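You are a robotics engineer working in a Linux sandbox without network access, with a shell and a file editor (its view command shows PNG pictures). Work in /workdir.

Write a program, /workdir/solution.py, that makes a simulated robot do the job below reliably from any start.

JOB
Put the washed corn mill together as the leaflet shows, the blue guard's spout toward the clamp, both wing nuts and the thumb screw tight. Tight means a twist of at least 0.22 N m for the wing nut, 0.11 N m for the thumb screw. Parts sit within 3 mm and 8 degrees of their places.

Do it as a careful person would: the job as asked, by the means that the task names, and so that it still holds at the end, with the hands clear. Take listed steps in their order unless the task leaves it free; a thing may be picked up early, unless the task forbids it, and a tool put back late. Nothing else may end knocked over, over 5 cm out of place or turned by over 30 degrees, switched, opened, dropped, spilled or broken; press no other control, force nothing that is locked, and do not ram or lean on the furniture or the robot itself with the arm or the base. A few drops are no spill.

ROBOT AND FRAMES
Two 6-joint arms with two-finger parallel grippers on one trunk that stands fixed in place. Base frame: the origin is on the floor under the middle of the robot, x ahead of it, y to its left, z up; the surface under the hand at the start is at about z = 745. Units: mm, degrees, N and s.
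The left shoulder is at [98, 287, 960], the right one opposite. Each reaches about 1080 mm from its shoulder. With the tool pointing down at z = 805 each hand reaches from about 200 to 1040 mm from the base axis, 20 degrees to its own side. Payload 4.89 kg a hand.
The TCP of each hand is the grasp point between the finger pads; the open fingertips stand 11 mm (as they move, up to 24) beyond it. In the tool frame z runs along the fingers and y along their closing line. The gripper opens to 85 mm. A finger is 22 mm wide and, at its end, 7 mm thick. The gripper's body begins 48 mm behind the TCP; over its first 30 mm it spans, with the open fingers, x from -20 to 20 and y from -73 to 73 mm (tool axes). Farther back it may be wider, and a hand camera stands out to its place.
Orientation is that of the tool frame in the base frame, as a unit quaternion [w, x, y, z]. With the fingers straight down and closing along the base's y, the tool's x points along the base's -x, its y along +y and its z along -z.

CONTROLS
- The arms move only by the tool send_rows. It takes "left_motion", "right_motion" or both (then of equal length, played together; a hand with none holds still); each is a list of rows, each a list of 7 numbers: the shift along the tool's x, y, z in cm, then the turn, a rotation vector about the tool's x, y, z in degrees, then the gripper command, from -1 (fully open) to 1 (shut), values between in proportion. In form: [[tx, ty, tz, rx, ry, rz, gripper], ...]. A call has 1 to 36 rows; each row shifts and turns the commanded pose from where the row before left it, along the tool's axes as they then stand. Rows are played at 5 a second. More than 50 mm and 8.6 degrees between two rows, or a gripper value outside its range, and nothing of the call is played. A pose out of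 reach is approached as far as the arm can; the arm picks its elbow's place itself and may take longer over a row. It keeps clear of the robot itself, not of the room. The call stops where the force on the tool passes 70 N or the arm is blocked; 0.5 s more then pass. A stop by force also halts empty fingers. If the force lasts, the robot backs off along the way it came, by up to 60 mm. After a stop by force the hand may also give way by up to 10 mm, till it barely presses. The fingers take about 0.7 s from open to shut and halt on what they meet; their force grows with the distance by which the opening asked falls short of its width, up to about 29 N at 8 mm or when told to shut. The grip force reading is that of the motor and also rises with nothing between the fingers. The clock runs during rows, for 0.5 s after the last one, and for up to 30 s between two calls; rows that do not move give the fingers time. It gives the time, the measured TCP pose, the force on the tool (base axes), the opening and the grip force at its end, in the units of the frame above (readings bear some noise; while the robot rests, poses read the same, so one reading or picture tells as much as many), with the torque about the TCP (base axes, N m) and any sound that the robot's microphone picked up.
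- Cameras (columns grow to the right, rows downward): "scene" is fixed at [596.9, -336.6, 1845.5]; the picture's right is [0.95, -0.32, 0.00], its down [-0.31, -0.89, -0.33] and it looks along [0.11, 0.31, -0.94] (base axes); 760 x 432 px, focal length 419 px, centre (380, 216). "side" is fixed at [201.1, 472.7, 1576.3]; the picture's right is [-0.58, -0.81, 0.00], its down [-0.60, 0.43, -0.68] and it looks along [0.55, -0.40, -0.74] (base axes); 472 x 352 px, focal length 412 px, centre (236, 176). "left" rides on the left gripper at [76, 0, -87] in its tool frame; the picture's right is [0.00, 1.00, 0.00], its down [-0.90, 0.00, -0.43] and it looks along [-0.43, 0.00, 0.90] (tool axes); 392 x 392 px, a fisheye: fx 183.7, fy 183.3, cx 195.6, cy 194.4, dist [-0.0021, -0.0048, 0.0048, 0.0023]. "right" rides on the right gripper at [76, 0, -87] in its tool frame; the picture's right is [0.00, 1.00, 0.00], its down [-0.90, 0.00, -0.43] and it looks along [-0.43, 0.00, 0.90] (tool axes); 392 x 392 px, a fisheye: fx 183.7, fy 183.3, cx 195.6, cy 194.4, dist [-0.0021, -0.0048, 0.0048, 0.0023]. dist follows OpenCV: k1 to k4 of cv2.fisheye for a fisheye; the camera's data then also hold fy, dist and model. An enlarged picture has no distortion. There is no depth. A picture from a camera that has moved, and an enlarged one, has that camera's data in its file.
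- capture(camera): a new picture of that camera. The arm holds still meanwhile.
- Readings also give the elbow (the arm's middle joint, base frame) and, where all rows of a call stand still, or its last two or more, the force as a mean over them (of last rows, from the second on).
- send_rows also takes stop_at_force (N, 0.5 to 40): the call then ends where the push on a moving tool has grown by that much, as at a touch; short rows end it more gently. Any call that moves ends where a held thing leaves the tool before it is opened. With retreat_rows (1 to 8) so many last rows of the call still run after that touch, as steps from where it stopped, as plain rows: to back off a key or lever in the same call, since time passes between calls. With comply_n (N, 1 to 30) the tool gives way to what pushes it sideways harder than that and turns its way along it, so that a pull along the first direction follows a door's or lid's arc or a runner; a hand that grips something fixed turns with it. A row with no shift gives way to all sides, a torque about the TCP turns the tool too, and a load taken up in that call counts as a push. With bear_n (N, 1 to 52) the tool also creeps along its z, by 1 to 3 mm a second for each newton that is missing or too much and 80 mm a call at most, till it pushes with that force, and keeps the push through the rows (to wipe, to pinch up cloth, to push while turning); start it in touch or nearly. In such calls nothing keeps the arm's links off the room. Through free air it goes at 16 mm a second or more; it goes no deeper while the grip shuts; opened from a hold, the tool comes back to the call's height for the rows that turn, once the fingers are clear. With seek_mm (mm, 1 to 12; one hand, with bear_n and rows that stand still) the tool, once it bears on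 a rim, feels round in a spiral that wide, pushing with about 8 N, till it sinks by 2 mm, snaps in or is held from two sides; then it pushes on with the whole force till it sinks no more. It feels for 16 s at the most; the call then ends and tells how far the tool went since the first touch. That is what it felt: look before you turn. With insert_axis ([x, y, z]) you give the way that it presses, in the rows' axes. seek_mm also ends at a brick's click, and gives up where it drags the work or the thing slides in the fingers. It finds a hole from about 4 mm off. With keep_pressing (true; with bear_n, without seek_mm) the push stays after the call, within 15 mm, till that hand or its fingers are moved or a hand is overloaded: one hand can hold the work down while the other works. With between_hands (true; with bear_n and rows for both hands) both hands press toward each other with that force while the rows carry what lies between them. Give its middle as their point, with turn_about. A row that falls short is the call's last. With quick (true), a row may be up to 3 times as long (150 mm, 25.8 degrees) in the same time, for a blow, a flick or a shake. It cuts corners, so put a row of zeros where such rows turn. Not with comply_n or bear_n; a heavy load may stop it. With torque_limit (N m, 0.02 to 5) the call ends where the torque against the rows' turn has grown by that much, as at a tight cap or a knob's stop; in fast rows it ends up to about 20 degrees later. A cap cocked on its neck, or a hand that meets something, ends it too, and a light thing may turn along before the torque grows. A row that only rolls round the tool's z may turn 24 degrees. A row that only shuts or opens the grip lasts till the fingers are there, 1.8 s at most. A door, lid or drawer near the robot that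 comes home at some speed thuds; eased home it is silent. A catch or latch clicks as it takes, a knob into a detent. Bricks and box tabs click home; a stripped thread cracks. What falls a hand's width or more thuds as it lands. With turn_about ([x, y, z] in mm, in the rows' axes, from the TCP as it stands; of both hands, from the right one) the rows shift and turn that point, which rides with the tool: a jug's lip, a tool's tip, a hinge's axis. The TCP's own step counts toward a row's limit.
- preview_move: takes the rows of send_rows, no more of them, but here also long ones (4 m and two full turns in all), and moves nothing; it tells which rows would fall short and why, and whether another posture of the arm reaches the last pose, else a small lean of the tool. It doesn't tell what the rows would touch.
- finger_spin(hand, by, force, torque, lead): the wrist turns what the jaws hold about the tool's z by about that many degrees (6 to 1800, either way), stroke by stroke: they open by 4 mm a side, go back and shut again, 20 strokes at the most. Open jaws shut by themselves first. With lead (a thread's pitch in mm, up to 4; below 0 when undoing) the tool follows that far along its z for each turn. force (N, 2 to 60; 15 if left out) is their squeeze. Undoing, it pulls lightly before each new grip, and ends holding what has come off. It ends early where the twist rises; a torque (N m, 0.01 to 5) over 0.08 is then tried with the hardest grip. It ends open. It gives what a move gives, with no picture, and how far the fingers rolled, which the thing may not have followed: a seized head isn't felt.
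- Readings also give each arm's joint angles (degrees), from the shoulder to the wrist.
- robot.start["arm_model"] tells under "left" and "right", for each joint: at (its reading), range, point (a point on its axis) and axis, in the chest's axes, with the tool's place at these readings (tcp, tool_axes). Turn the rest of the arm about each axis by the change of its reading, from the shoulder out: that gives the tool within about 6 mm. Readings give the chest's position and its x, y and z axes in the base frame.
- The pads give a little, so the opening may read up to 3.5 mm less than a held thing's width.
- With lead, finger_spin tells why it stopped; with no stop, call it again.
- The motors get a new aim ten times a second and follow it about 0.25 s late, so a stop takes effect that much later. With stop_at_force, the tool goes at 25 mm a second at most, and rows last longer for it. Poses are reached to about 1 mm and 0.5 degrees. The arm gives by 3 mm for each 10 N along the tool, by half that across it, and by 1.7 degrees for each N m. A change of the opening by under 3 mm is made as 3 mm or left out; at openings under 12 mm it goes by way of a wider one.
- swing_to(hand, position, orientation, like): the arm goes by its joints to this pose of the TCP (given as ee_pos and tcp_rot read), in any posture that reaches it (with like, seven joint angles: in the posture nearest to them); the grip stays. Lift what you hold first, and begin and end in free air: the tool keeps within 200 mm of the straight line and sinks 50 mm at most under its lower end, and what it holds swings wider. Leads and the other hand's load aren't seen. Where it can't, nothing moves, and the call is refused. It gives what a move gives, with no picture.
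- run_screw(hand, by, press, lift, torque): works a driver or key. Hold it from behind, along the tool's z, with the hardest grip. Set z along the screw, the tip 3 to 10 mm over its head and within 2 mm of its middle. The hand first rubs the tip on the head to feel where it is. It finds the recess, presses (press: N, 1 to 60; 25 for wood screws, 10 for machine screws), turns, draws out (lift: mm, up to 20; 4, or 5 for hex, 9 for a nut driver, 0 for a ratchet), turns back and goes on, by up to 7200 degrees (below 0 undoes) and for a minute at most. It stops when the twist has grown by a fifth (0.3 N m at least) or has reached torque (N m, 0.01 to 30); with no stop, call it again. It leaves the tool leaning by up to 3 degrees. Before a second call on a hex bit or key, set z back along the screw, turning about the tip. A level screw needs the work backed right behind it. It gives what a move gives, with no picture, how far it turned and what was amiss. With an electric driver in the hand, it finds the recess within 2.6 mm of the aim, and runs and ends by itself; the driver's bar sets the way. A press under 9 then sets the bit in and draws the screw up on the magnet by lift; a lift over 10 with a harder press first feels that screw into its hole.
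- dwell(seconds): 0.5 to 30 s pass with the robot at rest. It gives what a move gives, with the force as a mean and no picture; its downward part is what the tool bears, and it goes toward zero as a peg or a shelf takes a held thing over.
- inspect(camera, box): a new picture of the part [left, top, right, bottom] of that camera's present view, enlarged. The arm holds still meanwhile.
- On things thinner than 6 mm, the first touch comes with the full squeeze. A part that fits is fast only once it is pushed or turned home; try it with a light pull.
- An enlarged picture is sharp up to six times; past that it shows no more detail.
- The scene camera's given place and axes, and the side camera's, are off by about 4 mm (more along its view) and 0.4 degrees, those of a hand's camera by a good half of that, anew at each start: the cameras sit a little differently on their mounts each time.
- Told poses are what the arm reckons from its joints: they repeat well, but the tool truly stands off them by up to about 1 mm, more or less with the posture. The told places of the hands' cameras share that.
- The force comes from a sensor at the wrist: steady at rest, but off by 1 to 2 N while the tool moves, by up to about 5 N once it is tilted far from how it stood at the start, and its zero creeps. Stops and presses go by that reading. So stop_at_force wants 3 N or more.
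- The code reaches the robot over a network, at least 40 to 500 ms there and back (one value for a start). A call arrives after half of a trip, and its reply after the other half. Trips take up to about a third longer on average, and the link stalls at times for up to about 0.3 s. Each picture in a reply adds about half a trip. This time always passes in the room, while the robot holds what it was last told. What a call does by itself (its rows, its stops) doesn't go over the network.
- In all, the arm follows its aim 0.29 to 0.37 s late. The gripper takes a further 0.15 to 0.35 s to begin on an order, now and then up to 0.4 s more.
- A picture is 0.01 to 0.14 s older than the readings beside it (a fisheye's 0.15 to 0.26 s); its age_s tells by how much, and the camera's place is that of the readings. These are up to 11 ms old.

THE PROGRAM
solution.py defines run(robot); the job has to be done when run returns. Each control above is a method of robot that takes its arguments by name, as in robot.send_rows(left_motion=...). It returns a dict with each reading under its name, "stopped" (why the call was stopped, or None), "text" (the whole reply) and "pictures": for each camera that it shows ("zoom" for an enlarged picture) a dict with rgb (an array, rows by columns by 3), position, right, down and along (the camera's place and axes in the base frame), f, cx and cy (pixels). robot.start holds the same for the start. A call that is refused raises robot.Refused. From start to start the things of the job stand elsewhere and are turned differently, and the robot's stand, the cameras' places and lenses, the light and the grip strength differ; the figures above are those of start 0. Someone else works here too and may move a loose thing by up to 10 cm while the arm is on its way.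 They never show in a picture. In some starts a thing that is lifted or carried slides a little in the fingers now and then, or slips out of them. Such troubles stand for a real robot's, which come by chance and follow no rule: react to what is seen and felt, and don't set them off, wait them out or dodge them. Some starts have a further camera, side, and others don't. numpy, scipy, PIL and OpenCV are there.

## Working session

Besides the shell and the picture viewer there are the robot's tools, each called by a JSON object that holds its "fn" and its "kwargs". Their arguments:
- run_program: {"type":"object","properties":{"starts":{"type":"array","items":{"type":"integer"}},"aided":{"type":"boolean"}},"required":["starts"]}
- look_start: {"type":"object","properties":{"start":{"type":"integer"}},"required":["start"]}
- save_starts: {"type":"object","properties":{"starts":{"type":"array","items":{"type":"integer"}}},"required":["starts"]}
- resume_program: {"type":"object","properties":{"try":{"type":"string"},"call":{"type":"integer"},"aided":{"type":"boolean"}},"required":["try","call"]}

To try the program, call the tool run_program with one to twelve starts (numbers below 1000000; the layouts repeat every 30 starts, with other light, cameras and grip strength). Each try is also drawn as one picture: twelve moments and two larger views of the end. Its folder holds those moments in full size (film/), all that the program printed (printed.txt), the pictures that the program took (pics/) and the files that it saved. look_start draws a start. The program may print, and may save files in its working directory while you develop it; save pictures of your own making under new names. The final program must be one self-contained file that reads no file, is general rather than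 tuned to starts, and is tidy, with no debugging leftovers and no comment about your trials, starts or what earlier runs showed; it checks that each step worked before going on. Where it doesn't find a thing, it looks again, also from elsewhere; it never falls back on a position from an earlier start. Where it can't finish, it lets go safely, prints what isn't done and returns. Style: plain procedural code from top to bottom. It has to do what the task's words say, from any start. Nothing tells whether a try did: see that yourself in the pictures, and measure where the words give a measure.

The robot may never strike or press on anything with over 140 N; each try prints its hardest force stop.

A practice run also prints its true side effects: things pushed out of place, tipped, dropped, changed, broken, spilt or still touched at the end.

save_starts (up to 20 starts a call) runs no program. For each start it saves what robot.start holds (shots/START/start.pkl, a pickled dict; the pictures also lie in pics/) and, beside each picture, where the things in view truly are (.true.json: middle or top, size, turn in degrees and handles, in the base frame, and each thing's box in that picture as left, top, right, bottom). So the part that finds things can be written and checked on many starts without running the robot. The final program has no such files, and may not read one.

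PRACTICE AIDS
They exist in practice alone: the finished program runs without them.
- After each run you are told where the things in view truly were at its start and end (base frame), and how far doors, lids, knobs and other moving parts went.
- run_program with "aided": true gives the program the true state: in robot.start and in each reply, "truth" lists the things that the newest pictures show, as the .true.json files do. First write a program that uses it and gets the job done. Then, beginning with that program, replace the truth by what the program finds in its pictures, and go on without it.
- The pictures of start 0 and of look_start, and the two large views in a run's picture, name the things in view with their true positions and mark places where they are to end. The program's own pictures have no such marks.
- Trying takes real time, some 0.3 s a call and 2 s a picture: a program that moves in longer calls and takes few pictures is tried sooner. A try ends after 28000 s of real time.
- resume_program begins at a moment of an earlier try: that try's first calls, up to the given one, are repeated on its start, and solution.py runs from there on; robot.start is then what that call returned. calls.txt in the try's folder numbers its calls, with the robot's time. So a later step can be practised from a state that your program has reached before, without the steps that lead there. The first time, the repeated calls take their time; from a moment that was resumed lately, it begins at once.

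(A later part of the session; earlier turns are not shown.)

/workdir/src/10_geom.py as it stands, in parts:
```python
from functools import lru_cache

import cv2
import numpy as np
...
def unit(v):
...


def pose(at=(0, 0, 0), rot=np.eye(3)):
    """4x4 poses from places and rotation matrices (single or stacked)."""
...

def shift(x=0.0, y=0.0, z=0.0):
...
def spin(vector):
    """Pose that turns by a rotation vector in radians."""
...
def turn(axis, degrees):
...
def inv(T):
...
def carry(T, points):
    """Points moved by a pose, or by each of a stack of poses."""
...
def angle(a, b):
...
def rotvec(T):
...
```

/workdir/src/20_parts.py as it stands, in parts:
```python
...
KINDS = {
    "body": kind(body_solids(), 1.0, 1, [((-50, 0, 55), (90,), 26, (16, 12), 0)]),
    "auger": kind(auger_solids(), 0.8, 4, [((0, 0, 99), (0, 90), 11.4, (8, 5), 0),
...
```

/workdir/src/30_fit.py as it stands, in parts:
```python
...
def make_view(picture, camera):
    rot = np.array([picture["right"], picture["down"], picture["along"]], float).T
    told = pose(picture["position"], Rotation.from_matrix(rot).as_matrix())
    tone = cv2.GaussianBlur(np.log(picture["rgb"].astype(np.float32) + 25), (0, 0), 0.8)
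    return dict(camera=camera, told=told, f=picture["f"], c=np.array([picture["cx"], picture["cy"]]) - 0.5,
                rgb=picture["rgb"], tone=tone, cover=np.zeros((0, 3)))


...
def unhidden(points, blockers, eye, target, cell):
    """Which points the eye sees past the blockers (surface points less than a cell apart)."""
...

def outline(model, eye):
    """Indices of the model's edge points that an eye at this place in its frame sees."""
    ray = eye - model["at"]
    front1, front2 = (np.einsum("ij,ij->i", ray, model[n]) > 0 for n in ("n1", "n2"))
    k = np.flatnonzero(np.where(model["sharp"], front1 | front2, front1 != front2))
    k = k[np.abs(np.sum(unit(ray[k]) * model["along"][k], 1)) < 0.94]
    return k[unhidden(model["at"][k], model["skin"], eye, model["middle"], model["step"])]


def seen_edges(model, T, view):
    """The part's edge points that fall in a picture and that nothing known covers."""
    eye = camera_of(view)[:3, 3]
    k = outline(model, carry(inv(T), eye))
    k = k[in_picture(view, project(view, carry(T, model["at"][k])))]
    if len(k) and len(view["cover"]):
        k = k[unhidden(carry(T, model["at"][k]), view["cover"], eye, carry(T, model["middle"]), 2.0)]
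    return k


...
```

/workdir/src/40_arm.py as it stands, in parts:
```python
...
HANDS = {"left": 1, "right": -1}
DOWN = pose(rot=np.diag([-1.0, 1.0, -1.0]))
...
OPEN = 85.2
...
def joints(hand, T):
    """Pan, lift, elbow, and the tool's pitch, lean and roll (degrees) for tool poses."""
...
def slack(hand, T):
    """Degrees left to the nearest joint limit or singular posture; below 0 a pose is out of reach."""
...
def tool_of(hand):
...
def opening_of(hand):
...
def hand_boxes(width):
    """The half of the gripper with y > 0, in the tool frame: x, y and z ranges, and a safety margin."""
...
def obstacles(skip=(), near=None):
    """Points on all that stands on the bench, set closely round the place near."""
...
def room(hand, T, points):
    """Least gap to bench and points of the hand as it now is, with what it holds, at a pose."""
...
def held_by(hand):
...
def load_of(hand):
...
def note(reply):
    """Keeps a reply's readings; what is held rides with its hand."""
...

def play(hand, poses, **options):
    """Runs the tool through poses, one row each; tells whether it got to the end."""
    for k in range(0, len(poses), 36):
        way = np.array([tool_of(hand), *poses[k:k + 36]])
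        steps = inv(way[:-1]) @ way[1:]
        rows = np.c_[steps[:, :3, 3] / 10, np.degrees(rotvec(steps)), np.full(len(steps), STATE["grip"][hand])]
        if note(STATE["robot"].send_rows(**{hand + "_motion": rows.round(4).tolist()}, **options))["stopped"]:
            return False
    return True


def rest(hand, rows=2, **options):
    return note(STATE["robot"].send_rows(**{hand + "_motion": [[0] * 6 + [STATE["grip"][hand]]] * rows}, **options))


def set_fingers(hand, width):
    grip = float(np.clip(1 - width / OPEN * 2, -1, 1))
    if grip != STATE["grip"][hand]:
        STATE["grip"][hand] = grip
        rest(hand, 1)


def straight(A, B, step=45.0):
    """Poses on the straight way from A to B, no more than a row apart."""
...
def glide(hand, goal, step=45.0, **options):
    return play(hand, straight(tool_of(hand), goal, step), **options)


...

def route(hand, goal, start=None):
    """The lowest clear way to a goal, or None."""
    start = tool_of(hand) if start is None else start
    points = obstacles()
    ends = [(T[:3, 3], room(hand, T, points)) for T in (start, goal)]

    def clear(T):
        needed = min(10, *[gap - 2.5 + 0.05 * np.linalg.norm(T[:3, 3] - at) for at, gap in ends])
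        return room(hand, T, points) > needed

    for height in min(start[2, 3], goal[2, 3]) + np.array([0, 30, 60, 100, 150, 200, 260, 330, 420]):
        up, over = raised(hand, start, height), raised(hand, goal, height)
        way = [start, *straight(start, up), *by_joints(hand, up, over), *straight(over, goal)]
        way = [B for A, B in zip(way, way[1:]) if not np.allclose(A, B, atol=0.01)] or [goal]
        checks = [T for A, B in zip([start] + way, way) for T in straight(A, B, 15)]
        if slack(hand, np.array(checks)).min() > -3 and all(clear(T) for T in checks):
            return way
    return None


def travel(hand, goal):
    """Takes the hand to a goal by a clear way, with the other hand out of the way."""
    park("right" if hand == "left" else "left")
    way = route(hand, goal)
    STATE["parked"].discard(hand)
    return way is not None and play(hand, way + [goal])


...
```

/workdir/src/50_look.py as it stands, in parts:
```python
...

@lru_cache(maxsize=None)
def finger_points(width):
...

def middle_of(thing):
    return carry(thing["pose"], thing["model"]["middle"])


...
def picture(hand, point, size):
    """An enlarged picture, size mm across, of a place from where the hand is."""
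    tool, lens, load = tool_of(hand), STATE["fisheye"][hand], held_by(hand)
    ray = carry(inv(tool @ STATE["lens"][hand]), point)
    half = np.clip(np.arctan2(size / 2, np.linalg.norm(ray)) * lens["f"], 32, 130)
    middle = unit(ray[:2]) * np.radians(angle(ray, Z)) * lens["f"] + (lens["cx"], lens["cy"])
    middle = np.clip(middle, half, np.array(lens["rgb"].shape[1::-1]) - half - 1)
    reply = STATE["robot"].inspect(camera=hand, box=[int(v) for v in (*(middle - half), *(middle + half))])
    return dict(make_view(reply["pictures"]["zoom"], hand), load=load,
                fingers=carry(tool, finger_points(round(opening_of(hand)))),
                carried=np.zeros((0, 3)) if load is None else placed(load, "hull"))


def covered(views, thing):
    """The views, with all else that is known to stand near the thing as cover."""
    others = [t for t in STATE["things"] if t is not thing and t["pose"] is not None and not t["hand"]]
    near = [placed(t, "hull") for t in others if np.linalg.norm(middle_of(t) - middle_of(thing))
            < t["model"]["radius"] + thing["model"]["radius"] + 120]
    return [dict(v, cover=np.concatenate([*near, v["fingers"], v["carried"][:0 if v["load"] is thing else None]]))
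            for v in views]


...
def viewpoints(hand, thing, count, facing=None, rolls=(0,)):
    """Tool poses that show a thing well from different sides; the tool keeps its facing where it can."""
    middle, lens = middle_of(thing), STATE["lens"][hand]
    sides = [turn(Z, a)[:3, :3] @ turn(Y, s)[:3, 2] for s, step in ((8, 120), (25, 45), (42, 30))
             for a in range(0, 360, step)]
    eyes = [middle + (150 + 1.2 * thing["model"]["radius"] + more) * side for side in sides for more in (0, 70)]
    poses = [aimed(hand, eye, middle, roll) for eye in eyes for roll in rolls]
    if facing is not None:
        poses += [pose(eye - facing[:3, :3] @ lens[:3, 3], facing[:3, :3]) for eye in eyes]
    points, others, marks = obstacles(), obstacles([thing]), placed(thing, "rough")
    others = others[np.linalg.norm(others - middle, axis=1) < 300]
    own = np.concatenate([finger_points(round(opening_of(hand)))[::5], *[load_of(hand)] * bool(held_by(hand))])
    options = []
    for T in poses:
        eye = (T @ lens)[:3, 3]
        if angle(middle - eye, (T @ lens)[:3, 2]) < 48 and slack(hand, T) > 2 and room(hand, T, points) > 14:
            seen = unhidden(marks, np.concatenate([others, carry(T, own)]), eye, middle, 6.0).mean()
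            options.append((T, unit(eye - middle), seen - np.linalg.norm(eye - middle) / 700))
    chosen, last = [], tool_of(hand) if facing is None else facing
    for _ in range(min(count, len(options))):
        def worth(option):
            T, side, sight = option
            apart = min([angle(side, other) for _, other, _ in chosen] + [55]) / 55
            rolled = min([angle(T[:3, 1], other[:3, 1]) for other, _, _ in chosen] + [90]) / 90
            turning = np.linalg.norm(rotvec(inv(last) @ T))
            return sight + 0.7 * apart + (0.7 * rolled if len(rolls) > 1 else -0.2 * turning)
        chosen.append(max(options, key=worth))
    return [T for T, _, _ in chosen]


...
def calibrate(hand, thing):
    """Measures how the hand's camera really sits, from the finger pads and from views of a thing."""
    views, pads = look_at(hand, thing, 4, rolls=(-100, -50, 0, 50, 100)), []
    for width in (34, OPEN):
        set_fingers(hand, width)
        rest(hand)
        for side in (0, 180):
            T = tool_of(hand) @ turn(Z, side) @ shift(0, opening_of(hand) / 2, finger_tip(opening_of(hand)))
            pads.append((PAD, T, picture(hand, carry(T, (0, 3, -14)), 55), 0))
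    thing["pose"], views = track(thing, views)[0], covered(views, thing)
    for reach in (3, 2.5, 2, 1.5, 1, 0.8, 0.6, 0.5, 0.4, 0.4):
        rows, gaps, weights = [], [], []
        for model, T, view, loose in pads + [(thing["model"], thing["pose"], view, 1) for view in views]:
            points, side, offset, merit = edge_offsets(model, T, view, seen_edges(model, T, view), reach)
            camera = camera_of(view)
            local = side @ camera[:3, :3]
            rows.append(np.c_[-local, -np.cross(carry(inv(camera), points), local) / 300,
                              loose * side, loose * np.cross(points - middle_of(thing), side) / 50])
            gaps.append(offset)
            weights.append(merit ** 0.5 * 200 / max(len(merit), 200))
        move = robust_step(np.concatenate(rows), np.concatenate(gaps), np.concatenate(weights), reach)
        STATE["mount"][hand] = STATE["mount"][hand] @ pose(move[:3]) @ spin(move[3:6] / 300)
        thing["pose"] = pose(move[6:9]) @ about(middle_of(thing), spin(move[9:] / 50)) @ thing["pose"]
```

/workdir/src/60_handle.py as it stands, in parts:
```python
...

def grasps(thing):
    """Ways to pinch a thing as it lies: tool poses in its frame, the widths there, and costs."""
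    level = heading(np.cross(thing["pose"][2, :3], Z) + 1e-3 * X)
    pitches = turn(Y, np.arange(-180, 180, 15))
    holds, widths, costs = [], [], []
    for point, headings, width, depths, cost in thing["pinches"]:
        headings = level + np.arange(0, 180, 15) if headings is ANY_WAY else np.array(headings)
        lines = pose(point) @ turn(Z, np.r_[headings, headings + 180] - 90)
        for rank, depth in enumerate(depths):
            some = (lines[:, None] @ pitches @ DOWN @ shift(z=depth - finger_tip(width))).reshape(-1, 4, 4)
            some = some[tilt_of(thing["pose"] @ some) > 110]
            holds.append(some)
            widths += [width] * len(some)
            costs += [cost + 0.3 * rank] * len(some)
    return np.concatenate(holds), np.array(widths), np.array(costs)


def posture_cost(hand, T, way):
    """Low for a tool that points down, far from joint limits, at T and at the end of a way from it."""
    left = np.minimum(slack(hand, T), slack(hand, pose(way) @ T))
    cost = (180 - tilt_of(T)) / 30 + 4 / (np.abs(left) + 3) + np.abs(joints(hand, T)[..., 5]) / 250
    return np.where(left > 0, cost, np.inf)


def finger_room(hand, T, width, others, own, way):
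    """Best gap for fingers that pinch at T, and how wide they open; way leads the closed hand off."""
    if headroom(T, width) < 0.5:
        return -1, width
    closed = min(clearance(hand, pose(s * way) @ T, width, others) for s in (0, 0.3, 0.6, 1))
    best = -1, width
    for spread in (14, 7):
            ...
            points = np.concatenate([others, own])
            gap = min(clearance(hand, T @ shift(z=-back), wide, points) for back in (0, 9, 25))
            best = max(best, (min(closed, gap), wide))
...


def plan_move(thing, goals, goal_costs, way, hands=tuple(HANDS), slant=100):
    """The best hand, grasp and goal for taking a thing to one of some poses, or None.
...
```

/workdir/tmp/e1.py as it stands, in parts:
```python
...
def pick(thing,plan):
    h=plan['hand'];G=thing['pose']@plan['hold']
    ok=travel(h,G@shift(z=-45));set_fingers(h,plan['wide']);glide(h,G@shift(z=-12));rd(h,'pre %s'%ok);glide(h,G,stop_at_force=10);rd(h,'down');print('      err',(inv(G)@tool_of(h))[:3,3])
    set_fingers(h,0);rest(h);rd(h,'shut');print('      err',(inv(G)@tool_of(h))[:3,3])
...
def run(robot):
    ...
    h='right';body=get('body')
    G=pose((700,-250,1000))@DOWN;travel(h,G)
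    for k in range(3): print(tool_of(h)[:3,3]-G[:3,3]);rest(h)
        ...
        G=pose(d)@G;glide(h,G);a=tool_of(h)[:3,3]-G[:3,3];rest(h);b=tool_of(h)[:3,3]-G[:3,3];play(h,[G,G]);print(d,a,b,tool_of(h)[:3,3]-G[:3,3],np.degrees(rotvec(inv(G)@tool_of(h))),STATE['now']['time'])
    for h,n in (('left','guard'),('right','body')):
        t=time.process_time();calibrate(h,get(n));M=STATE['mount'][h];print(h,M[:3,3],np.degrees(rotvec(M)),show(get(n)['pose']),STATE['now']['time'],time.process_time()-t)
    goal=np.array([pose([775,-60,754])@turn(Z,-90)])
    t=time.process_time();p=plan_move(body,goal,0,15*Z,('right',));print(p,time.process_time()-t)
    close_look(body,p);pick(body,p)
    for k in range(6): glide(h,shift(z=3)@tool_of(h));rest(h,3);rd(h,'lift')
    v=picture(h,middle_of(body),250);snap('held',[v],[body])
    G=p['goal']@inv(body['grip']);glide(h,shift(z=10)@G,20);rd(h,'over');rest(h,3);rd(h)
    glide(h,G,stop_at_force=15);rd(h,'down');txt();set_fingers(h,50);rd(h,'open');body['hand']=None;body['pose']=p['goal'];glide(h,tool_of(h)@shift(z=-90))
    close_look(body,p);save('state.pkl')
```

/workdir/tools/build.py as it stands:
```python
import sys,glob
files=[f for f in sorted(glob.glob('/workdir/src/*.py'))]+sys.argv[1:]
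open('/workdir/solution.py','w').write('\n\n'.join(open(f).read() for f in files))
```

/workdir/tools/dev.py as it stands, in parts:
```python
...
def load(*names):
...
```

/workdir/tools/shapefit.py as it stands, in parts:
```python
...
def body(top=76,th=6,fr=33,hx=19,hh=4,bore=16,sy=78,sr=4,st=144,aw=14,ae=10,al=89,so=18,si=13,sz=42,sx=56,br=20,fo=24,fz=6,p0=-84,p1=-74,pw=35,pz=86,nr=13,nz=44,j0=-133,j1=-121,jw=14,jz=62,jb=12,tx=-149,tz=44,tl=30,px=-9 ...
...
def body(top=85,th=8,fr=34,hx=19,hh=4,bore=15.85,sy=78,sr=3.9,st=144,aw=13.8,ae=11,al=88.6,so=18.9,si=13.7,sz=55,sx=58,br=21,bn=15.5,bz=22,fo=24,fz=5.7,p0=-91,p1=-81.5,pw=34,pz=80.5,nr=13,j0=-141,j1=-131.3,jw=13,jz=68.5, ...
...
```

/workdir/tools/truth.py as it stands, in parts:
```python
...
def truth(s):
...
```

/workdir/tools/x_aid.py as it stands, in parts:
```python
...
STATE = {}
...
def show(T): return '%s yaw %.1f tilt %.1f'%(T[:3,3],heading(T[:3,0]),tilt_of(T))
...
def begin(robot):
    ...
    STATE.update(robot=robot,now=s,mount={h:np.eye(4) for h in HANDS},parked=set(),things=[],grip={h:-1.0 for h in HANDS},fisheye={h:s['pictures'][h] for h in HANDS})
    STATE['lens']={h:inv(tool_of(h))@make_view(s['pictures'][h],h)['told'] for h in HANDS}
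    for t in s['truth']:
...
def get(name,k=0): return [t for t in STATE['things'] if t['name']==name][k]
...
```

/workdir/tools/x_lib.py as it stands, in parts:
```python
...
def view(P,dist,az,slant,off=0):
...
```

View /workdir/tmp/a.png

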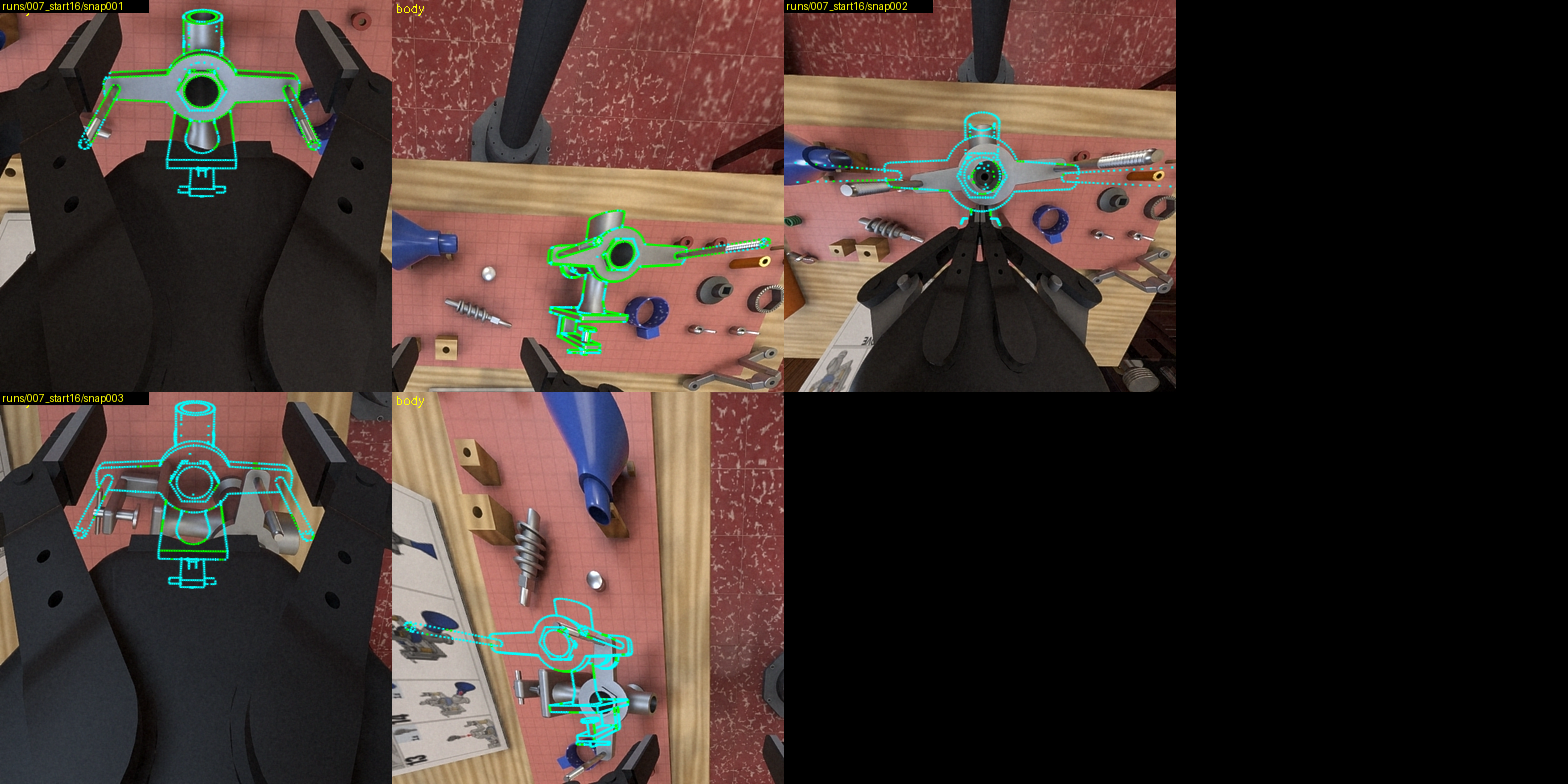

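```bash
cd /workdir; head -12 runs/006_start16/printed.txt; cat > tmp/e2.py <<'EOF'
def raw(h,rows,**k):
    r=note(STATE['robot'].send_rows(**{h+'_motion':rows},**k));return r
def run(robot):
    begin(robot);h='right'
    G=pose((780,-100,1000))@DOWN;travel(h,G)
    e=lambda:(inv(G)@tool_of(h))[:3,3].round(1)
    print('start',e())
    for k in range(10): raw(h,[[.01,0,0,0,0,0,-1]]);print('x+.1',e(),STATE['now']['time'])
    for k in range(5): raw(h,[[-.02,0,0,0,0,0,-1]]);print('x-.2',e())
    for k in range(4): raw(h,[[0,0,.5,0,0,0,-1]]);print('z+5',e())
    for k in range(4): raw(h,[[0,0,-.5,0,0,0,-1]]);print('z-5',e())
    for k in range(4): raw(h,[[0,0,.5,0,0,0,-1]],stop_at_force=5);print('z+5 guarded',e(),STATE['now']['time'])
    for k in range(2): raw(h,[[0,0,-1,0,0,0,-1]],stop_at_force=5);print('z-10 guarded',e())
    for k in range(2):
        raw(h,[[0,0,.2,0,0,0,-1]]*10);print('z+2x10',e());raw(h,[[0,0,-.2,0,0,0,-1]]*10);print('z-2x10',e())
    for k in range(3):
        raw(h,[[4,0,0,0,0,0,-1]]*2);raw(h,[[-4,0,0,0,0,0,-1]]*2);print('x out and back',e())
    for k in range(3):
        raw(h,[[0,4,0,0,0,0,-1]]*2);raw(h,[[0,-4,0,0,0,0,-1]]*2);print('y out and back',e())
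    for k in range(3): raw(h,[[0,0,0,0,0,0,-1]]*3);print('rest',e())
    for w in (40,OPEN,60,30,20,12,6,0,18,25,32,50,0,50):
        t=STATE['now']['time'];set_fingers(h,w);a=opening_of(h);t=STATE['now']['time']-t;rest(h,3);print('fingers',w,a,opening_of(h),STATE['now'][h+'_gripper_force'],round(t,1),e())
    print(STATE['now']['text'])
EOF
./py tools/build.py tools/x_aid.py tmp/e2.py
```

```text
right -1 85.2 0.1
right -0.5 63.9 0.0
right 0 41.9 0.2
right 0.5 21.1 0.0
right 1 0.0 18.2
skip screw 0 10
left -1 85.2 0.0
left -0.5 64.5 0.0
left 0 42.5 0.0
left 0.5 21.1 0.1
left 1 0.0 17.5
skip mill yoke 0 10
```

{"fn": "run_program", "kwargs": {"starts": [16], "aided": true}}

```text
start 16: the program ran to its end; ended at 103 s after 78 calls; force stops 0; side effects: none; picture: runs/008_start16/film.png
truly, at the start (base frame, mm): mill body middle [795.0, -13.0, 826.0], turned -178.0 degrees; auger middle [844.0, -190.0, 769.0], turned 160.0 degrees; ring burr middle [798.0, 368.0, 758.0], turned 54.0 degrees; hub burr middle [785.0, 260.0, 763.0], turned -90.0 degrees; meal guard middle [841.0, 136.0, 765.0], turned -159.0 degrees; thrust ring middle [768.0, -450.0, 757.0], turned -149.0 degrees; mill spring middle [856.0, -422.0, 761.0], turned -164.0 degrees; thrust cup middle [770.0, -175.0, 760.0], turned -34.0 degrees; mill yoke middle [947.0, 347.0, 779.0], turned -149.0 degrees; spacer sleeve middle [735.0, 289.0, 769.0], turned -1.0 degrees; fibre washer middle [705.0, 230.0, 766.0], turned -90.0 degrees; spacer sleeve middle [725.0, 388.0, 769.0], turned -163.0 degrees; fibre washer middle [705.0, 170.0, 766.0], turned -90.0 degrees; mill hopper middle [730.0, -279.0, 796.0], turned 90.0 degrees; wing nut middle [863.0, 335.0, 764.0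], turned -90.0 degrees; wing nut middle [863.0, 250.0, 764.0], turned -90.0 degrees
truly, at the end (base frame, mm): mill body middle [795.0, -13.0, 826.0], turned -178.0 degrees; auger middle [844.0, -190.0, 769.0], turned 160.0 degrees; ring burr middle [798.0, 368.0, 758.0], turned 54.0 degrees; hub burr middle [785.0, 260.0, 763.0], turned -90.0 degrees; meal guard middle [841.0, 136.0, 765.0], turned -159.0 degrees; thrust ring middle [768.0, -450.0, 757.0], turned -149.0 degrees; mill spring middle [856.0, -422.0, 761.0], turned -164.0 degrees; thrust cup middle [770.0, -175.0, 760.0], turned -34.0 degrees; mill yoke middle [947.0, 347.0, 779.0], turned -149.0 degrees; spacer sleeve middle [735.0, 289.0, 769.0], turned -1.0 degrees; fibre washer middle [705.0, 230.0, 766.0], turned -90.0 degrees; spacer sleeve middle [725.0, 388.0, 769.0], turned -163.0 degrees; fibre washer middle [705.0, 170.0, 766.0], turned -90.0 degrees; mill hopper middle [730.0, -279.0, 796.0], turned 90.0 degrees; wing nut middle [863.0, 335.0, 764.0], turned -90.0 degrees; wing nut middle [863.0, 250.0, 764.0], turned -90.0 degrees
.3 -0.2 -0.1] 6.0
x+.1 [-0.3 -0.2 -0.1] 6.9
x+.1 [-0.3 -0.2 -0.1] 7.8
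x+.1 [-0.3 -0.2 -0.1] 8.7
x+.1 [0.9 0.1 0. ] 9.6
x+.1 [0.8 0.  0.1] 10.5
x+.1 [0.8 0.  0. ] 11.4
x+.1 [0.8 0.  0. ] 12.4
x+.1 [0.8 0.  0. ] 13.3
x-.2 [0.8 0.1 0. ]
x-.2 [0.8 0.1 0. ]
x-.2 [0.8 0.  0. ]
x-.2 [-0.3 -0.1  0.1]
x-.2 [-0.3 -0.1  0. ]
z+5 [-0.1 -0.3  4.8]
z+5 [-0.2 -0.1 10.6]
z+5 [-0.3 -0.1 14.8]
z+5 [-0.3  0.  20.4]
z-5 [-0.3 -0.3 14.8]
z-5 [-0.2  0.  10.5]
z-5 [-0.3 -0.2  4.8]
z-5 [-0.4 -0.1  0.5]
z+5 guarded [-0.4 -0.1  4.8] 26.1
z+5 guarded [-0.3  0.  10.4] 27.0
z+5 guarded [-0.2 -0.2 14.4] 27.9
z+5 guarded [-0.3 -0.2 19.9] 28.8
z-10 guarded [-0.2  0.  10.2]
z-10 guarded [-0.3 -0.1 -0.2]
z+2x10 [ 0.1 -0.1 20.3]
z-2x10 [-0.2  0.  -0.3]
z+2x10 [ 0.  -0.1 20.1]
z-2x10 [-0.2  0.   0.4]
x out and back [-0.7 -0.1 -0.5]
x out and back [-0.4  0.3  0. ]
x out and back [-0.4 -0.2  0.4]
y out and back [-0.3 -0.4 -0.1]
y out and back [-0.5  1.1  0.7]
y out and back [-0.5  0.5  0.3]
rest [ 0.  -0.2 -0.3]
rest [ 0.  -0.6 -0.3]
rest [ 0.  -0.6 -0.3]
fingers 40 40.3 40.3 0.0 1.5 [-0.1 -0.6 -0.4]
fingers 85.2 85.2 85.2 0.1 1.5 [-0.1 -0.6 -0.4]
fingers 60 60.5 60.5 0.0 1.5 [-0.1 -0.6 -0.4]
fingers 30 30.4 30.4 0.0 1.5 [-0.1 -0.5 -0.5]
fingers 20 20.5 20.5 0.0 1.3 [-0.1 -0.6 -0.5]
fingers 12 12.4 12.4 0.1 1.3 [-0.1 -0.6 -0.5]
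fingers 6 6.5 6.5 0.0 1.3 [-0.1 -0.5 -0.6]
fingers 0 0.0 0.0 18.5 1.4 [-0.1 -0.5 -0.6]
fingers 18 18.0 18.0 0.1 1.5 [-0.2 -0.5 -0.6]
fingers 25 24.8 24.8 0.1 1.3 [-0.2 -0.5 -0.7]
fingers 32 31.9 31.9 0.0 1.3 [-0.2 -0.5 -0.7]
fingers 50 49.9 49.9 0.1 1.4 [-0.2 -0.5 -0.7]
fingers 0 0.0 0.0 19.5 1.9 [-0.4 -0.5  0.4]
fingers 50 49.6 49.6 0.1 1.5 [-0.4 -0.5  0.4]
time: 103.0
left_ee_pos: [479.8, 559.6, 1020.0]
left_tcp_rot: [0.0, 0.0, 1.0, 0.0]
left_ft_force: [-0.3, -0.5, -0.7]
left_mean force: [-0.14, -0.46, -0.81]
left_wrist_torque: [0.07, -0.04, 0.0]
left_opening: 85.2
left_gripper_force: 0.0
left_joint angles: [-36.0, -7.0, 0.0, 114.8, 107.8, 90.0, -36.0]
left_elbow: [22.1, 384.3, 1382.0]
right_ee_pos: [780.4, -100.5, 999.6]
right_tcp_rot: [0.0, 0.0, 1.0, 0.0]
right_ft_force: [0.1, 0.6, 0.3]
right_mean force: [0.1, 0.38, 0.19]
right_wrist_torque: [-0.09, 0.03, -0.01]
right_opening: 49.6
right_gripper_force: 0.1
right_joint angles: [14.1, 42.3, 0.0, 52.5, 94.8, 90.0, 14.1]
right_elbow: [336.0, -343.0, 1273.9]
right joints allow a turn about the tool's z of: [160.0, -190.0]
chest position: [-0.0, -0.1, 960.1]
chest axes: [[1.0, 0.0, 0.0], [0.0, 1.0, 0.0], [0.0, 0.0, 1.0]]
```

```bash
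cd /workdir; cat runs/008_start16/printed.txt | cut -c1-250
```

```text
start [-0.2 -0.3  0.3]
x+.1 [-0.3 -0.2 -0.1] 5.1
x+.1 [-0.3 -0.2 -0.1] 6.0
x+.1 [-0.3 -0.2 -0.1] 6.9
x+.1 [-0.3 -0.2 -0.1] 7.8
x+.1 [-0.3 -0.2 -0.1] 8.7
x+.1 [0.9 0.1 0. ] 9.6
x+.1 [0.8 0.  0.1] 10.5
x+.1 [0.8 0.  0. ] 11.4
x+.1 [0.8 0.  0. ] 12.4
x+.1 [0.8 0.  0. ] 13.3
x-.2 [0.8 0.1 0. ]
x-.2 [0.8 0.1 0. ]
x-.2 [0.8 0.  0. ]
x-.2 [-0.3 -0.1  0.1]
x-.2 [-0.3 -0.1  0. ]
z+5 [-0.1 -0.3  4.8]
z+5 [-0.2 -0.1 10.6]
z+5 [-0.3 -0.1 14.8]
z+5 [-0.3  0.  20.4]
z-5 [-0.3 -0.3 14.8]
z-5 [-0.2  0.  10.5]
z-5 [-0.3 -0.2  4.8]
z-5 [-0.4 -0.1  0.5]
z+5 guarded [-0.4 -0.1  4.8] 26.1
z+5 guarded [-0.3  0.  10.4] 27.0
z+5 guarded [-0.2 -0.2 14.4] 27.9
z+5 guarded [-0.3 -0.2 19.9] 28.8
z-10 guarded [-0.2  0.  10.2]
z-10 guarded [-0.3 -0.1 -0.2]
z+2x10 [ 0.1 -0.1 20.3]
z-2x10 [-0.2  0.  -0.3]
z+2x10 [ 0.  -0.1 20.1]
z-2x10 [-0.2  0.   0.4]
x out and back [-0.7 -0.1 -0.5]
x out and back [-0.4  0.3  0. ]
x out and back [-0.4 -0.2  0.4]
y out and back [-0.3 -0.4 -0.1]
y out and back [-0.5  1.1  0.7]
y out and back [-0.5  0.5  0.3]
rest [ 0.  -0.2 -0.3]
rest [ 0.  -0.6 -0.3]
rest [ 0.  -0.6 -0.3]
fingers 40 40.3 40.3 0.0 1.5 [-0.1 -0.6 -0.4]
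fingers 85.2 85.2 85.2 0.1 1.5 [-0.1 -0.6 -0.4]
fingers 60 60.5 60.5 0.0 1.5 [-0.1 -0.6 -0.4]
fingers 30 30.4 30.4 0.0 1.5 [-0.1 -0.5 -0.5]
fingers 20 20.5 20.5 0.0 1.3 [-0.1 -0.6 -0.5]
fingers 12 12.4 12.4 0.1 1.3 [-0.1 -0.6 -0.5]
fingers 6 6.5 6.5 0.0 1.3 [-0.1 -0.5 -0.6]
fingers 0 0.0 0.0 18.5 1.4 [-0.1 -0.5 -0.6]
fingers 18 18.0 18.0 0.1 1.5 [-0.2 -0.5 -0.6]
fingers 25 24.8 24.8 0.1 1.3 [-0.2 -0.5 -0.7]
fingers 32 31.9 31.9 0.0 1.3 [-0.2 -0.5 -0.7]
fingers 50 49.9 49.9 0.1 1.4 [-0.2 -0.5 -0.7]
fingers 0 0.0 0.0 19.5 1.9 [-0.4 -0.5  0.4]
fingers 50 49.6 49.6 0.1 1.5 [-0.4 -0.5  0.4]
time: 103.0
left_ee_pos: [479.8, 559.6, 1020.0]
left_tcp_rot: [0.0, 0.0, 1.0, 0.0]
left_ft_force: [-0.3, -0.5, -0.7]
left_mean force: [-0.14, -0.46, -0.81]
left_wrist_torque: [0.07, -0.04, 0.0]
left_opening: 85.2
left_gripper_force: 0.0
left_joint angles: [-36.0, -7.0, 0.0, 114.8, 107.8, 90.0, -36.0]
left_elbow: [22.1, 384.3, 1382.0]
right_ee_pos: [780.4, -100.5, 999.6]
right_tcp_rot: [0.0, 0.0, 1.0, 0.0]
right_ft_force: [0.1, 0.6, 0.3]
right_mean force: [0.1, 0.38, 0.19]
right_wrist_torque: [-0.09, 0.03, -0.01]
right_opening: 49.6
right_gripper_force: 0.1
right_joint angles: [14.1, 42.3, 0.0, 52.5, 94.8, 90.0, 14.1]
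right_elbow: [336.0, -343.0, 1273.9]
right joints allow a turn about the tool's z of: [160.0, -190.0]
chest position: [-0.0, -0.1, 960.1]
chest axes: [[1.0, 0.0, 0.0], [0.0, 1.0, 0.0], [0.0, 0.0, 1.0]]
```

```bash
cd /workdir; cat > tools/mock.py <<'EOF'
from dev import *
import glob,os
def world(extra=('tools/x_aid.py',)):
    g={}
    for f in sorted(glob.glob('/workdir/src/*.py'))+['/workdir/'+e for e in extra]: exec(compile(open(f).read(),f,'exec'),g)
    return g
class Mock:
    def __init__(s,g,start):
        from truth import truth
        s.g=g;s.start=pickle.load(open(f'/workdir/shots/{start}/start.pkl','rb'));s.start['truth']=truth(start);s.r=dict(s.start)
    def send_rows(s,**k):
        g=s.g;R=g['Rotation'];r=s.r=dict(s.r,stopped=None)
        for h in g['HANDS']:
            if h+'_motion' in k:
                w,x,y,z=r[h+'_tcp_rot'];T=g['pose'](r[h+'_ee_pos'],R.from_quat([x,y,z,w]).as_matrix())
                for row in k[h+'_motion']:
                    assert np.linalg.norm(row[:3])<=5 and (np.linalg.norm(row[3:6])<=8.6 or (np.linalg.norm(row[:5])<1e-3 and abs(row[5])<=24)),row
                    T=T@g['pose'](np.array(row[:3])*10)@g['spin'](np.radians(row[3:6]));r['time']+=.2
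                x,y,z,w=R.from_matrix(T[:3,:3]).as_quat();r[h+'_tcp_rot']=[w,x,y,z];r[h+'_ee_pos']=list(T[:3,3]);r[h+'_opening']=42.6*(1-row[6])
        r['time']+=.7;return r
EOF
./py - <<'EOF'
from mock import *
g=world();globals().update({k:v for k,v in g.items() if k[:2]!='__'})
begin(Mock(g,16));h='right';body=get('body')
p=plan_move(body,np.array([pose([775,-60,754])@turn(Z,-90)]),0,15*Z,('right',))
G=body['pose']@p['hold']
for T in viewpoints(h,body,2,G): print(travel(h,T),show(T),joints(h,T))
goal=G@shift(z=-45);pts=obstacles();print(room(h,goal,pts),slack(h,goal),route(h,goal) is None)
for z in range(0,200,20): print(z,room(h,shift(z=z)@goal,pts),room(h,goal@shift(z=-z),pts))
EOF
```

```text
True [ 845.64 -206.08  940.12] yaw -178.0 tilt 165.0 [ 5.49 63.21 19.73 14.97  0.9  -3.37]
True [649.7  -10.13 940.12] yaw -178.0 tilt 165.0 [ 22.28  41.12  60.94  14.11   5.15 -19.64]
13.24347654060649 -15.0 True
0 13.24347654060649 13.24347654060649
20 20.0 20.0
40 20.0 20.0
60 20.0 20.0
80 20.0 20.0
100 20.0 20.0
120 20.0 20.0
140 20.0 20.0
160 20.0 20.0
180 20.0 20.0
```

```bash
cd /workdir
./py - <<'EOF'
s=open('src/40_arm.py').read()
a=s.index('def play(');b=s.index('def rest(')
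s=s[:a]+'''def play(hand, poses, **options):
    """Runs the commanded pose through poses, one row each; tells whether it got to the end."""
    for k in range(0, len(poses), 36):
        way = np.array([STATE["aim"][hand], *poses[k:k + 36]])
        steps = inv(way[:-1]) @ way[1:]
        rows = np.c_[steps[:, :3, 3] / 10, np.degrees(rotvec(steps)), np.full(len(steps), STATE["grip"][hand])]
        reply = note(STATE["robot"].send_rows(**{hand + "_motion": rows.round(5).tolist()}, **options))
        STATE["aim"][hand] = tool_of(hand) if reply["stopped"] else way[-1]
        if reply["stopped"]:
            return False
    return True


def trim(hand):
    """In free air, draws the reckoned commanded pose toward the measured one, whose joints stick a little."""
    aim, tool = STATE["aim"][hand], tool_of(hand)
    off = tool[:3, 3] - aim[:3, 3]
    STATE["aim"][hand] = pose(off * (0.3 if np.linalg.norm(off) < 1.2 else 0.9)) @ aim @ spin(0.6 * rotvec(inv(aim) @ tool))


'''+s[b:]
s=s.replace("return play(hand, straight(tool_of(hand), goal, step), **options)",'return play(hand, straight(STATE["aim"][hand], goal, step), **options)')
s=s.replace('''def route(hand, goal, start=None):''','def route(hand, goal):').replace('''    start = tool_of(hand) if start is None else start
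    points = obstacles()
''','''    start, points = STATE["aim"][hand], obstacles()
''')
s=s.replace('''    return way is not None and play(hand, way + [goal])
''','''    if way is None or not play(hand, way + [goal]):
        return False
    trim(hand)
    return True
''')
open('src/40_arm.py','w').write(s)

s=open('src/30_fit.py').read()
s=s.replace('''rgb=picture["rgb"], tone=tone, cover=np.zeros((0, 3)))''','''rgb=picture["rgb"], tone=tone, cover=np.zeros((0, 3)), fingers=None)''')
s=s.replace('''def outline(model, eye):''','''def past_fingers(points, eye, tool, width):
    """Which points the eye sees past the fingers and palm of a hand."""
    half = hand_boxes(width)[:5]
    low = np.concatenate([half[:, 0:6:2], half[:, [0, 3, 4]] * [1, -1, 1]])
    high = np.concatenate([half[:, 1:6:2], half[:, [1, 2, 5]] * [1, -1, 1]])
    start = carry(inv(tool), eye)
    ray = (carry(inv(tool), points) - start)[:, None] + 1e-9
    a, b = (low - start) / ray, (high - start) / ray
    enter, leave = np.minimum(a, b).max(-1), np.maximum(a, b).min(-1)
    return ~np.any((enter < leave) & (enter < 1) & (leave > 0), 1)


def outline(model, eye):''')
s=s.replace('''    if len(k) and len(view["cover"]):''','''    if len(k) and view["fingers"]:
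        k = k[past_fingers(carry(T, model["at"][k]), eye, *view["fingers"])]
    if len(k) and len(view["cover"]):''')
open('src/30_fit.py','w').write(s)

s=open('src/50_look.py').read()
a=s.index('@lru_cache');b=s.index('def middle_of');s=s[:a]+s[b:]
s=s.replace('''load=load,
                fingers=carry(tool, finger_points(round(opening_of(hand)))),
''','''load=load, fingers=(tool, opening_of(hand)),
''').replace('''[*near, v["fingers"], v["carried"]''','''[*near, v["carried"]''')
s=s.replace('''    own = np.concatenate([finger_points(round(opening_of(hand)))[::5], *[load_of(hand)] * bool(held_by(hand))])
''','''    load = np.zeros((0, 3)) if load_of(hand) is None else load_of(hand)
''')
a=s.index('        eye = (T @ lens)[:3, 3]');b=s.index('    chosen, last')
s=s[:a]+'''        eye = (T @ lens)[:3, 3]
        off_axis = angle(middle - eye, (T @ lens)[:3, 2])
        if off_axis < 38 and slack(hand, T) > 2 and room(hand, T, points) > 14:
            seen = (unhidden(marks, np.concatenate([others, carry(T, load)]), eye, middle, 7.0)
                    & past_fingers(marks, eye, T, opening_of(hand)))
            sight = 1.5 * seen.mean() - np.linalg.norm(eye - middle) / 700 - (off_axis / 70) ** 2
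            options.append((T, unit(eye - middle), sight))
'''+s[b:]
s=s.replace('picture(hand, carry(T, (0, 3, -14)), 55), 0))','dict(picture(hand, carry(T, (0, 3, -14)), 55), fingers=None), 0))')
s=s.replace("(150 + 1.2 * thing","(140 + 1.5 * thing")
open('src/50_look.py','w').write(s)

s=open('src/10_geom.py').read().replace('from functools import lru_cache\n\n','');open('src/10_geom.py','w').write(s)
s=open('src/60_handle.py').read()
s=s.replace('''    """Low for a tool that points down, far from joint limits, at T and at the end of a way from it."""
    left = np.minimum(slack(hand, T), slack(hand, pose(way) @ T))
''','''    """Low for a tool that points down, far from joint limits, at T and on its ways to and from there."""
    left = np.min([slack(hand, P) for P in (T, pose(way) @ T, T @ shift(z=-BACK_OFF))], 0)
''').replace('''def grasps(thing):''','''BACK_OFF = 45


def grasps(thing):''',1).replace("grasp\n\n\nBACK_OFF","grasp\n\nBACK_OFF").replace("for back in (0, 9, 25))","for back in (0, 9, 25, BACK_OFF))")
open('src/60_handle.py','w').write(s)
s=open('src/20_parts.py').read().replace('((-50, 0, 55), (90,), 26, (16, 12), 0)','((-56, 0, 55), (90,), 26, (14, 10), 0)');open('src/20_parts.py','w').write(s)
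s=open('tools/x_aid.py').read().replace("    STATE['lens']=","    STATE['aim']={h:tool_of(h) for h in HANDS}\n    STATE['lens']=");open('tools/x_aid.py','w').write(s)
s=open('tmp/e1.py').read()
a=s.index("    G=pose((700,-250");b=s.index("    for h,n in")
s=s[:a]+s[b:]
s=s.replace("ok=travel(h,G@shift(z=-45));set_fingers(h,plan['wide']);","set_fingers(h,plan['wide']);ok=travel(h,G@shift(z=-45));assert ok;").replace("print(p,","print(p['hold'][:3].tolist(),").replace("shift(z=3)@tool_of(h)","shift(z=3)@STATE['aim'][h]").replace("set_fingers(h,50);rd","set_fingers(h,40);rd")
s=s.replace("(('left','guard'),('right','body'))","(('right','body'),)")
open('tmp/e1.py','w').write(s)
EOF
./py tools/build.py tools/x_aid.py tmp/e1.py
```

```text
(no output)
```

{"fn": "run_program", "kwargs": {"starts": [16], "aided": true}}

```text
start 16: the program ran to its end; ended at 71 s after 50 calls; force stops 0; side effects: none; picture: runs/009_start16/film.png
truly, at the start (base frame, mm): mill body middle [795.0, -13.0, 826.0], turned -178.0 degrees; auger middle [844.0, -190.0, 769.0], turned 160.0 degrees; ring burr middle [798.0, 368.0, 758.0], turned 54.0 degrees; hub burr middle [785.0, 260.0, 763.0], turned -90.0 degrees; meal guard middle [841.0, 136.0, 765.0], turned -159.0 degrees; thrust ring middle [768.0, -450.0, 757.0], turned -149.0 degrees; mill spring middle [856.0, -422.0, 761.0], turned -164.0 degrees; thrust cup middle [770.0, -175.0, 760.0], turned -34.0 degrees; mill yoke middle [947.0, 347.0, 779.0], turned -149.0 degrees; spacer sleeve middle [735.0, 289.0, 769.0], turned -1.0 degrees; fibre washer middle [705.0, 230.0, 766.0], turned -90.0 degrees; spacer sleeve middle [725.0, 388.0, 769.0], turned -163.0 degrees; fibre washer middle [705.0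, 170.0, 766.0], turned -90.0 degrees; mill hopper middle [730.0, -279.0, 796.0], turned 90.0 degrees; wing nut middle [863.0, 335.0, 764.0], turned -90.0 degrees; wing nut middle [863.0, 250.0, 764.0], turned -90.0 degrees
truly, at the end (base frame, mm): mill body middle [775.0, -9.0, 826.0], turned -90.0 degrees; auger middle [823.0, -182.0, 769.0], turned 160.0 degrees; ring burr middle [798.0, 368.0, 758.0], turned 54.0 degrees; hub burr middle [785.0, 260.0, 763.0], turned -90.0 degrees; meal guard middle [841.0, 136.0, 765.0], turned -159.0 degrees; thrust ring middle [768.0, -450.0, 757.0], turned -149.0 degrees; mill spring middle [856.0, -422.0, 761.0], turned -164.0 degrees; thrust cup middle [770.0, -175.0, 760.0], turned -34.0 degrees; mill yoke middle [947.0, 347.0, 779.0], turned -149.0 degrees; spacer sleeve middle [735.0, 289.0, 769.0], turned -1.0 degrees; fibre washer middle [705.0, 230.0, 766.0], turned -90.0 degrees; spacer sleeve middle [725.0, 388.0, 769.0], turned -163.0 degrees; fibre washer middle [705.0, 170.0, 766.0], turned -90.0 degrees; mill hopper middle [730.0, -279.0, 796.0], turned 90.0 degrees; wing nut middle [863.0, 335.0, 764.0], turned -90.0 degrees; wing nut middle [863.0, 250.0, 764.0], turned -90.0 degrees
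right [-0.46 -1.42 -0.3 ] [-0.33  0.15 -0.4 ] [747.03 -15.79 753.11] yaw -178.1 tilt 0.1 24.6 2.6068897570000003
[[1.0, -1.2246467991473532e-16, 0.0, -56.0], [-1.2246467991473532e-16, -1.0, 0.0, 0.0], [0.0, 0.0, -1.0, 64.73729981188359]] 0.19197843800000003
body was [747.03 -15.79 753.11] yaw -178.1 tilt 0.1 now [747.08 -15.26 753.77] yaw -178.2 tilt 0.0 share 0.66 2
   38.4 pre True [803.3, -13.7, 831.0] F [0.2, -0.1, 0.5] M [0.02, 0.02, 0.01] open 40.0 0.1 | 
   39.6 down [802.4, -13.6, 818.6] F [-0.1, 0.2, 0.4] M [-0.04, 0.0, 0.01] open 40.0 0.1 | 
      err [ 0.65 -0.04 -0.09]
   42.0 shut [803.2, -13.1, 818.4] F [-0.3, 3.2, 0.4] M [-0.1, -0.05, 0.03] open 27.9 23.2 | 
      err [-0.16  0.43  0.11]
   44.2 lift [802.8, -13.4, 818.9] F [-0.4, 3.8, -4.6] M [-0.03, 0.0, 0.04] open 27.6 23.5 | 
   46.4 lift [802.2, -13.7, 819.3] F [-2.6, 1.2, -12.0] M [-0.07, 0.12, -0.01] open 26.7 23.6 | 
   48.7 lift [802.7, -14.1, 821.5] F [-0.8, -0.3, -16.7] M [-0.01, -0.1, 0.01] open 25.7 23.8 | 
   50.9 lift [803.3, -13.7, 824.8] F [-0.3, -0.1, -18.3] M [0.03, -0.14, -0.02] open 25.7 23.4 | 
   53.1 lift [803.3, -13.7, 827.4] F [-0.7, -0.2, -18.7] M [0.04, -0.13, -0.02] open 25.7 23.3 | 
   55.3 lift [803.7, -13.5, 830.3] F [-0.7, 0.2, -18.3] M [-0.02, -0.18, -0.02] open 25.7 23.7 | 
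   58.7 over [774.1, -4.0, 828.3] F [-0.1, -0.2, -15.2] M [-0.15, 0.11, -0.04] open 25.7 23.8 | 
   60.0  [774.2, -3.9, 828.2] F [0.3, -0.8, -15.1] M [-0.04, 0.11, -0.01] open 25.7 23.5 | 
   61.3 down [774.3, -3.3, 822.9] F [0.7, 0.7, -15.1] M [0.07, 0.04, 0.04] open 25.7 23.7 | stopped in row 1 (right hand): the force on the tool changed by as much as was asked; the commanded pose now lies on the row's line, as far along as the tool got
      TEXT right joints allow a turn about the tool's z of: [240.0, -100.0] / stopped in row 1 (right hand): the force on the tool changed by as much as was asked; the commanded pose now lies on the row's line, as far along as the tool got
   62.8 open [774.1, -4.2, 823.1] F [-0.4, -0.3, 0.3] M [0.04, -0.06, 0.0] open 40.3 0.0 | 
body was [775. -60. 754.] yaw -90.0 tilt 0.0 now [774.77 -58.2  754.  ] yaw -89.8 tilt 0.0 share 0.64 2
```

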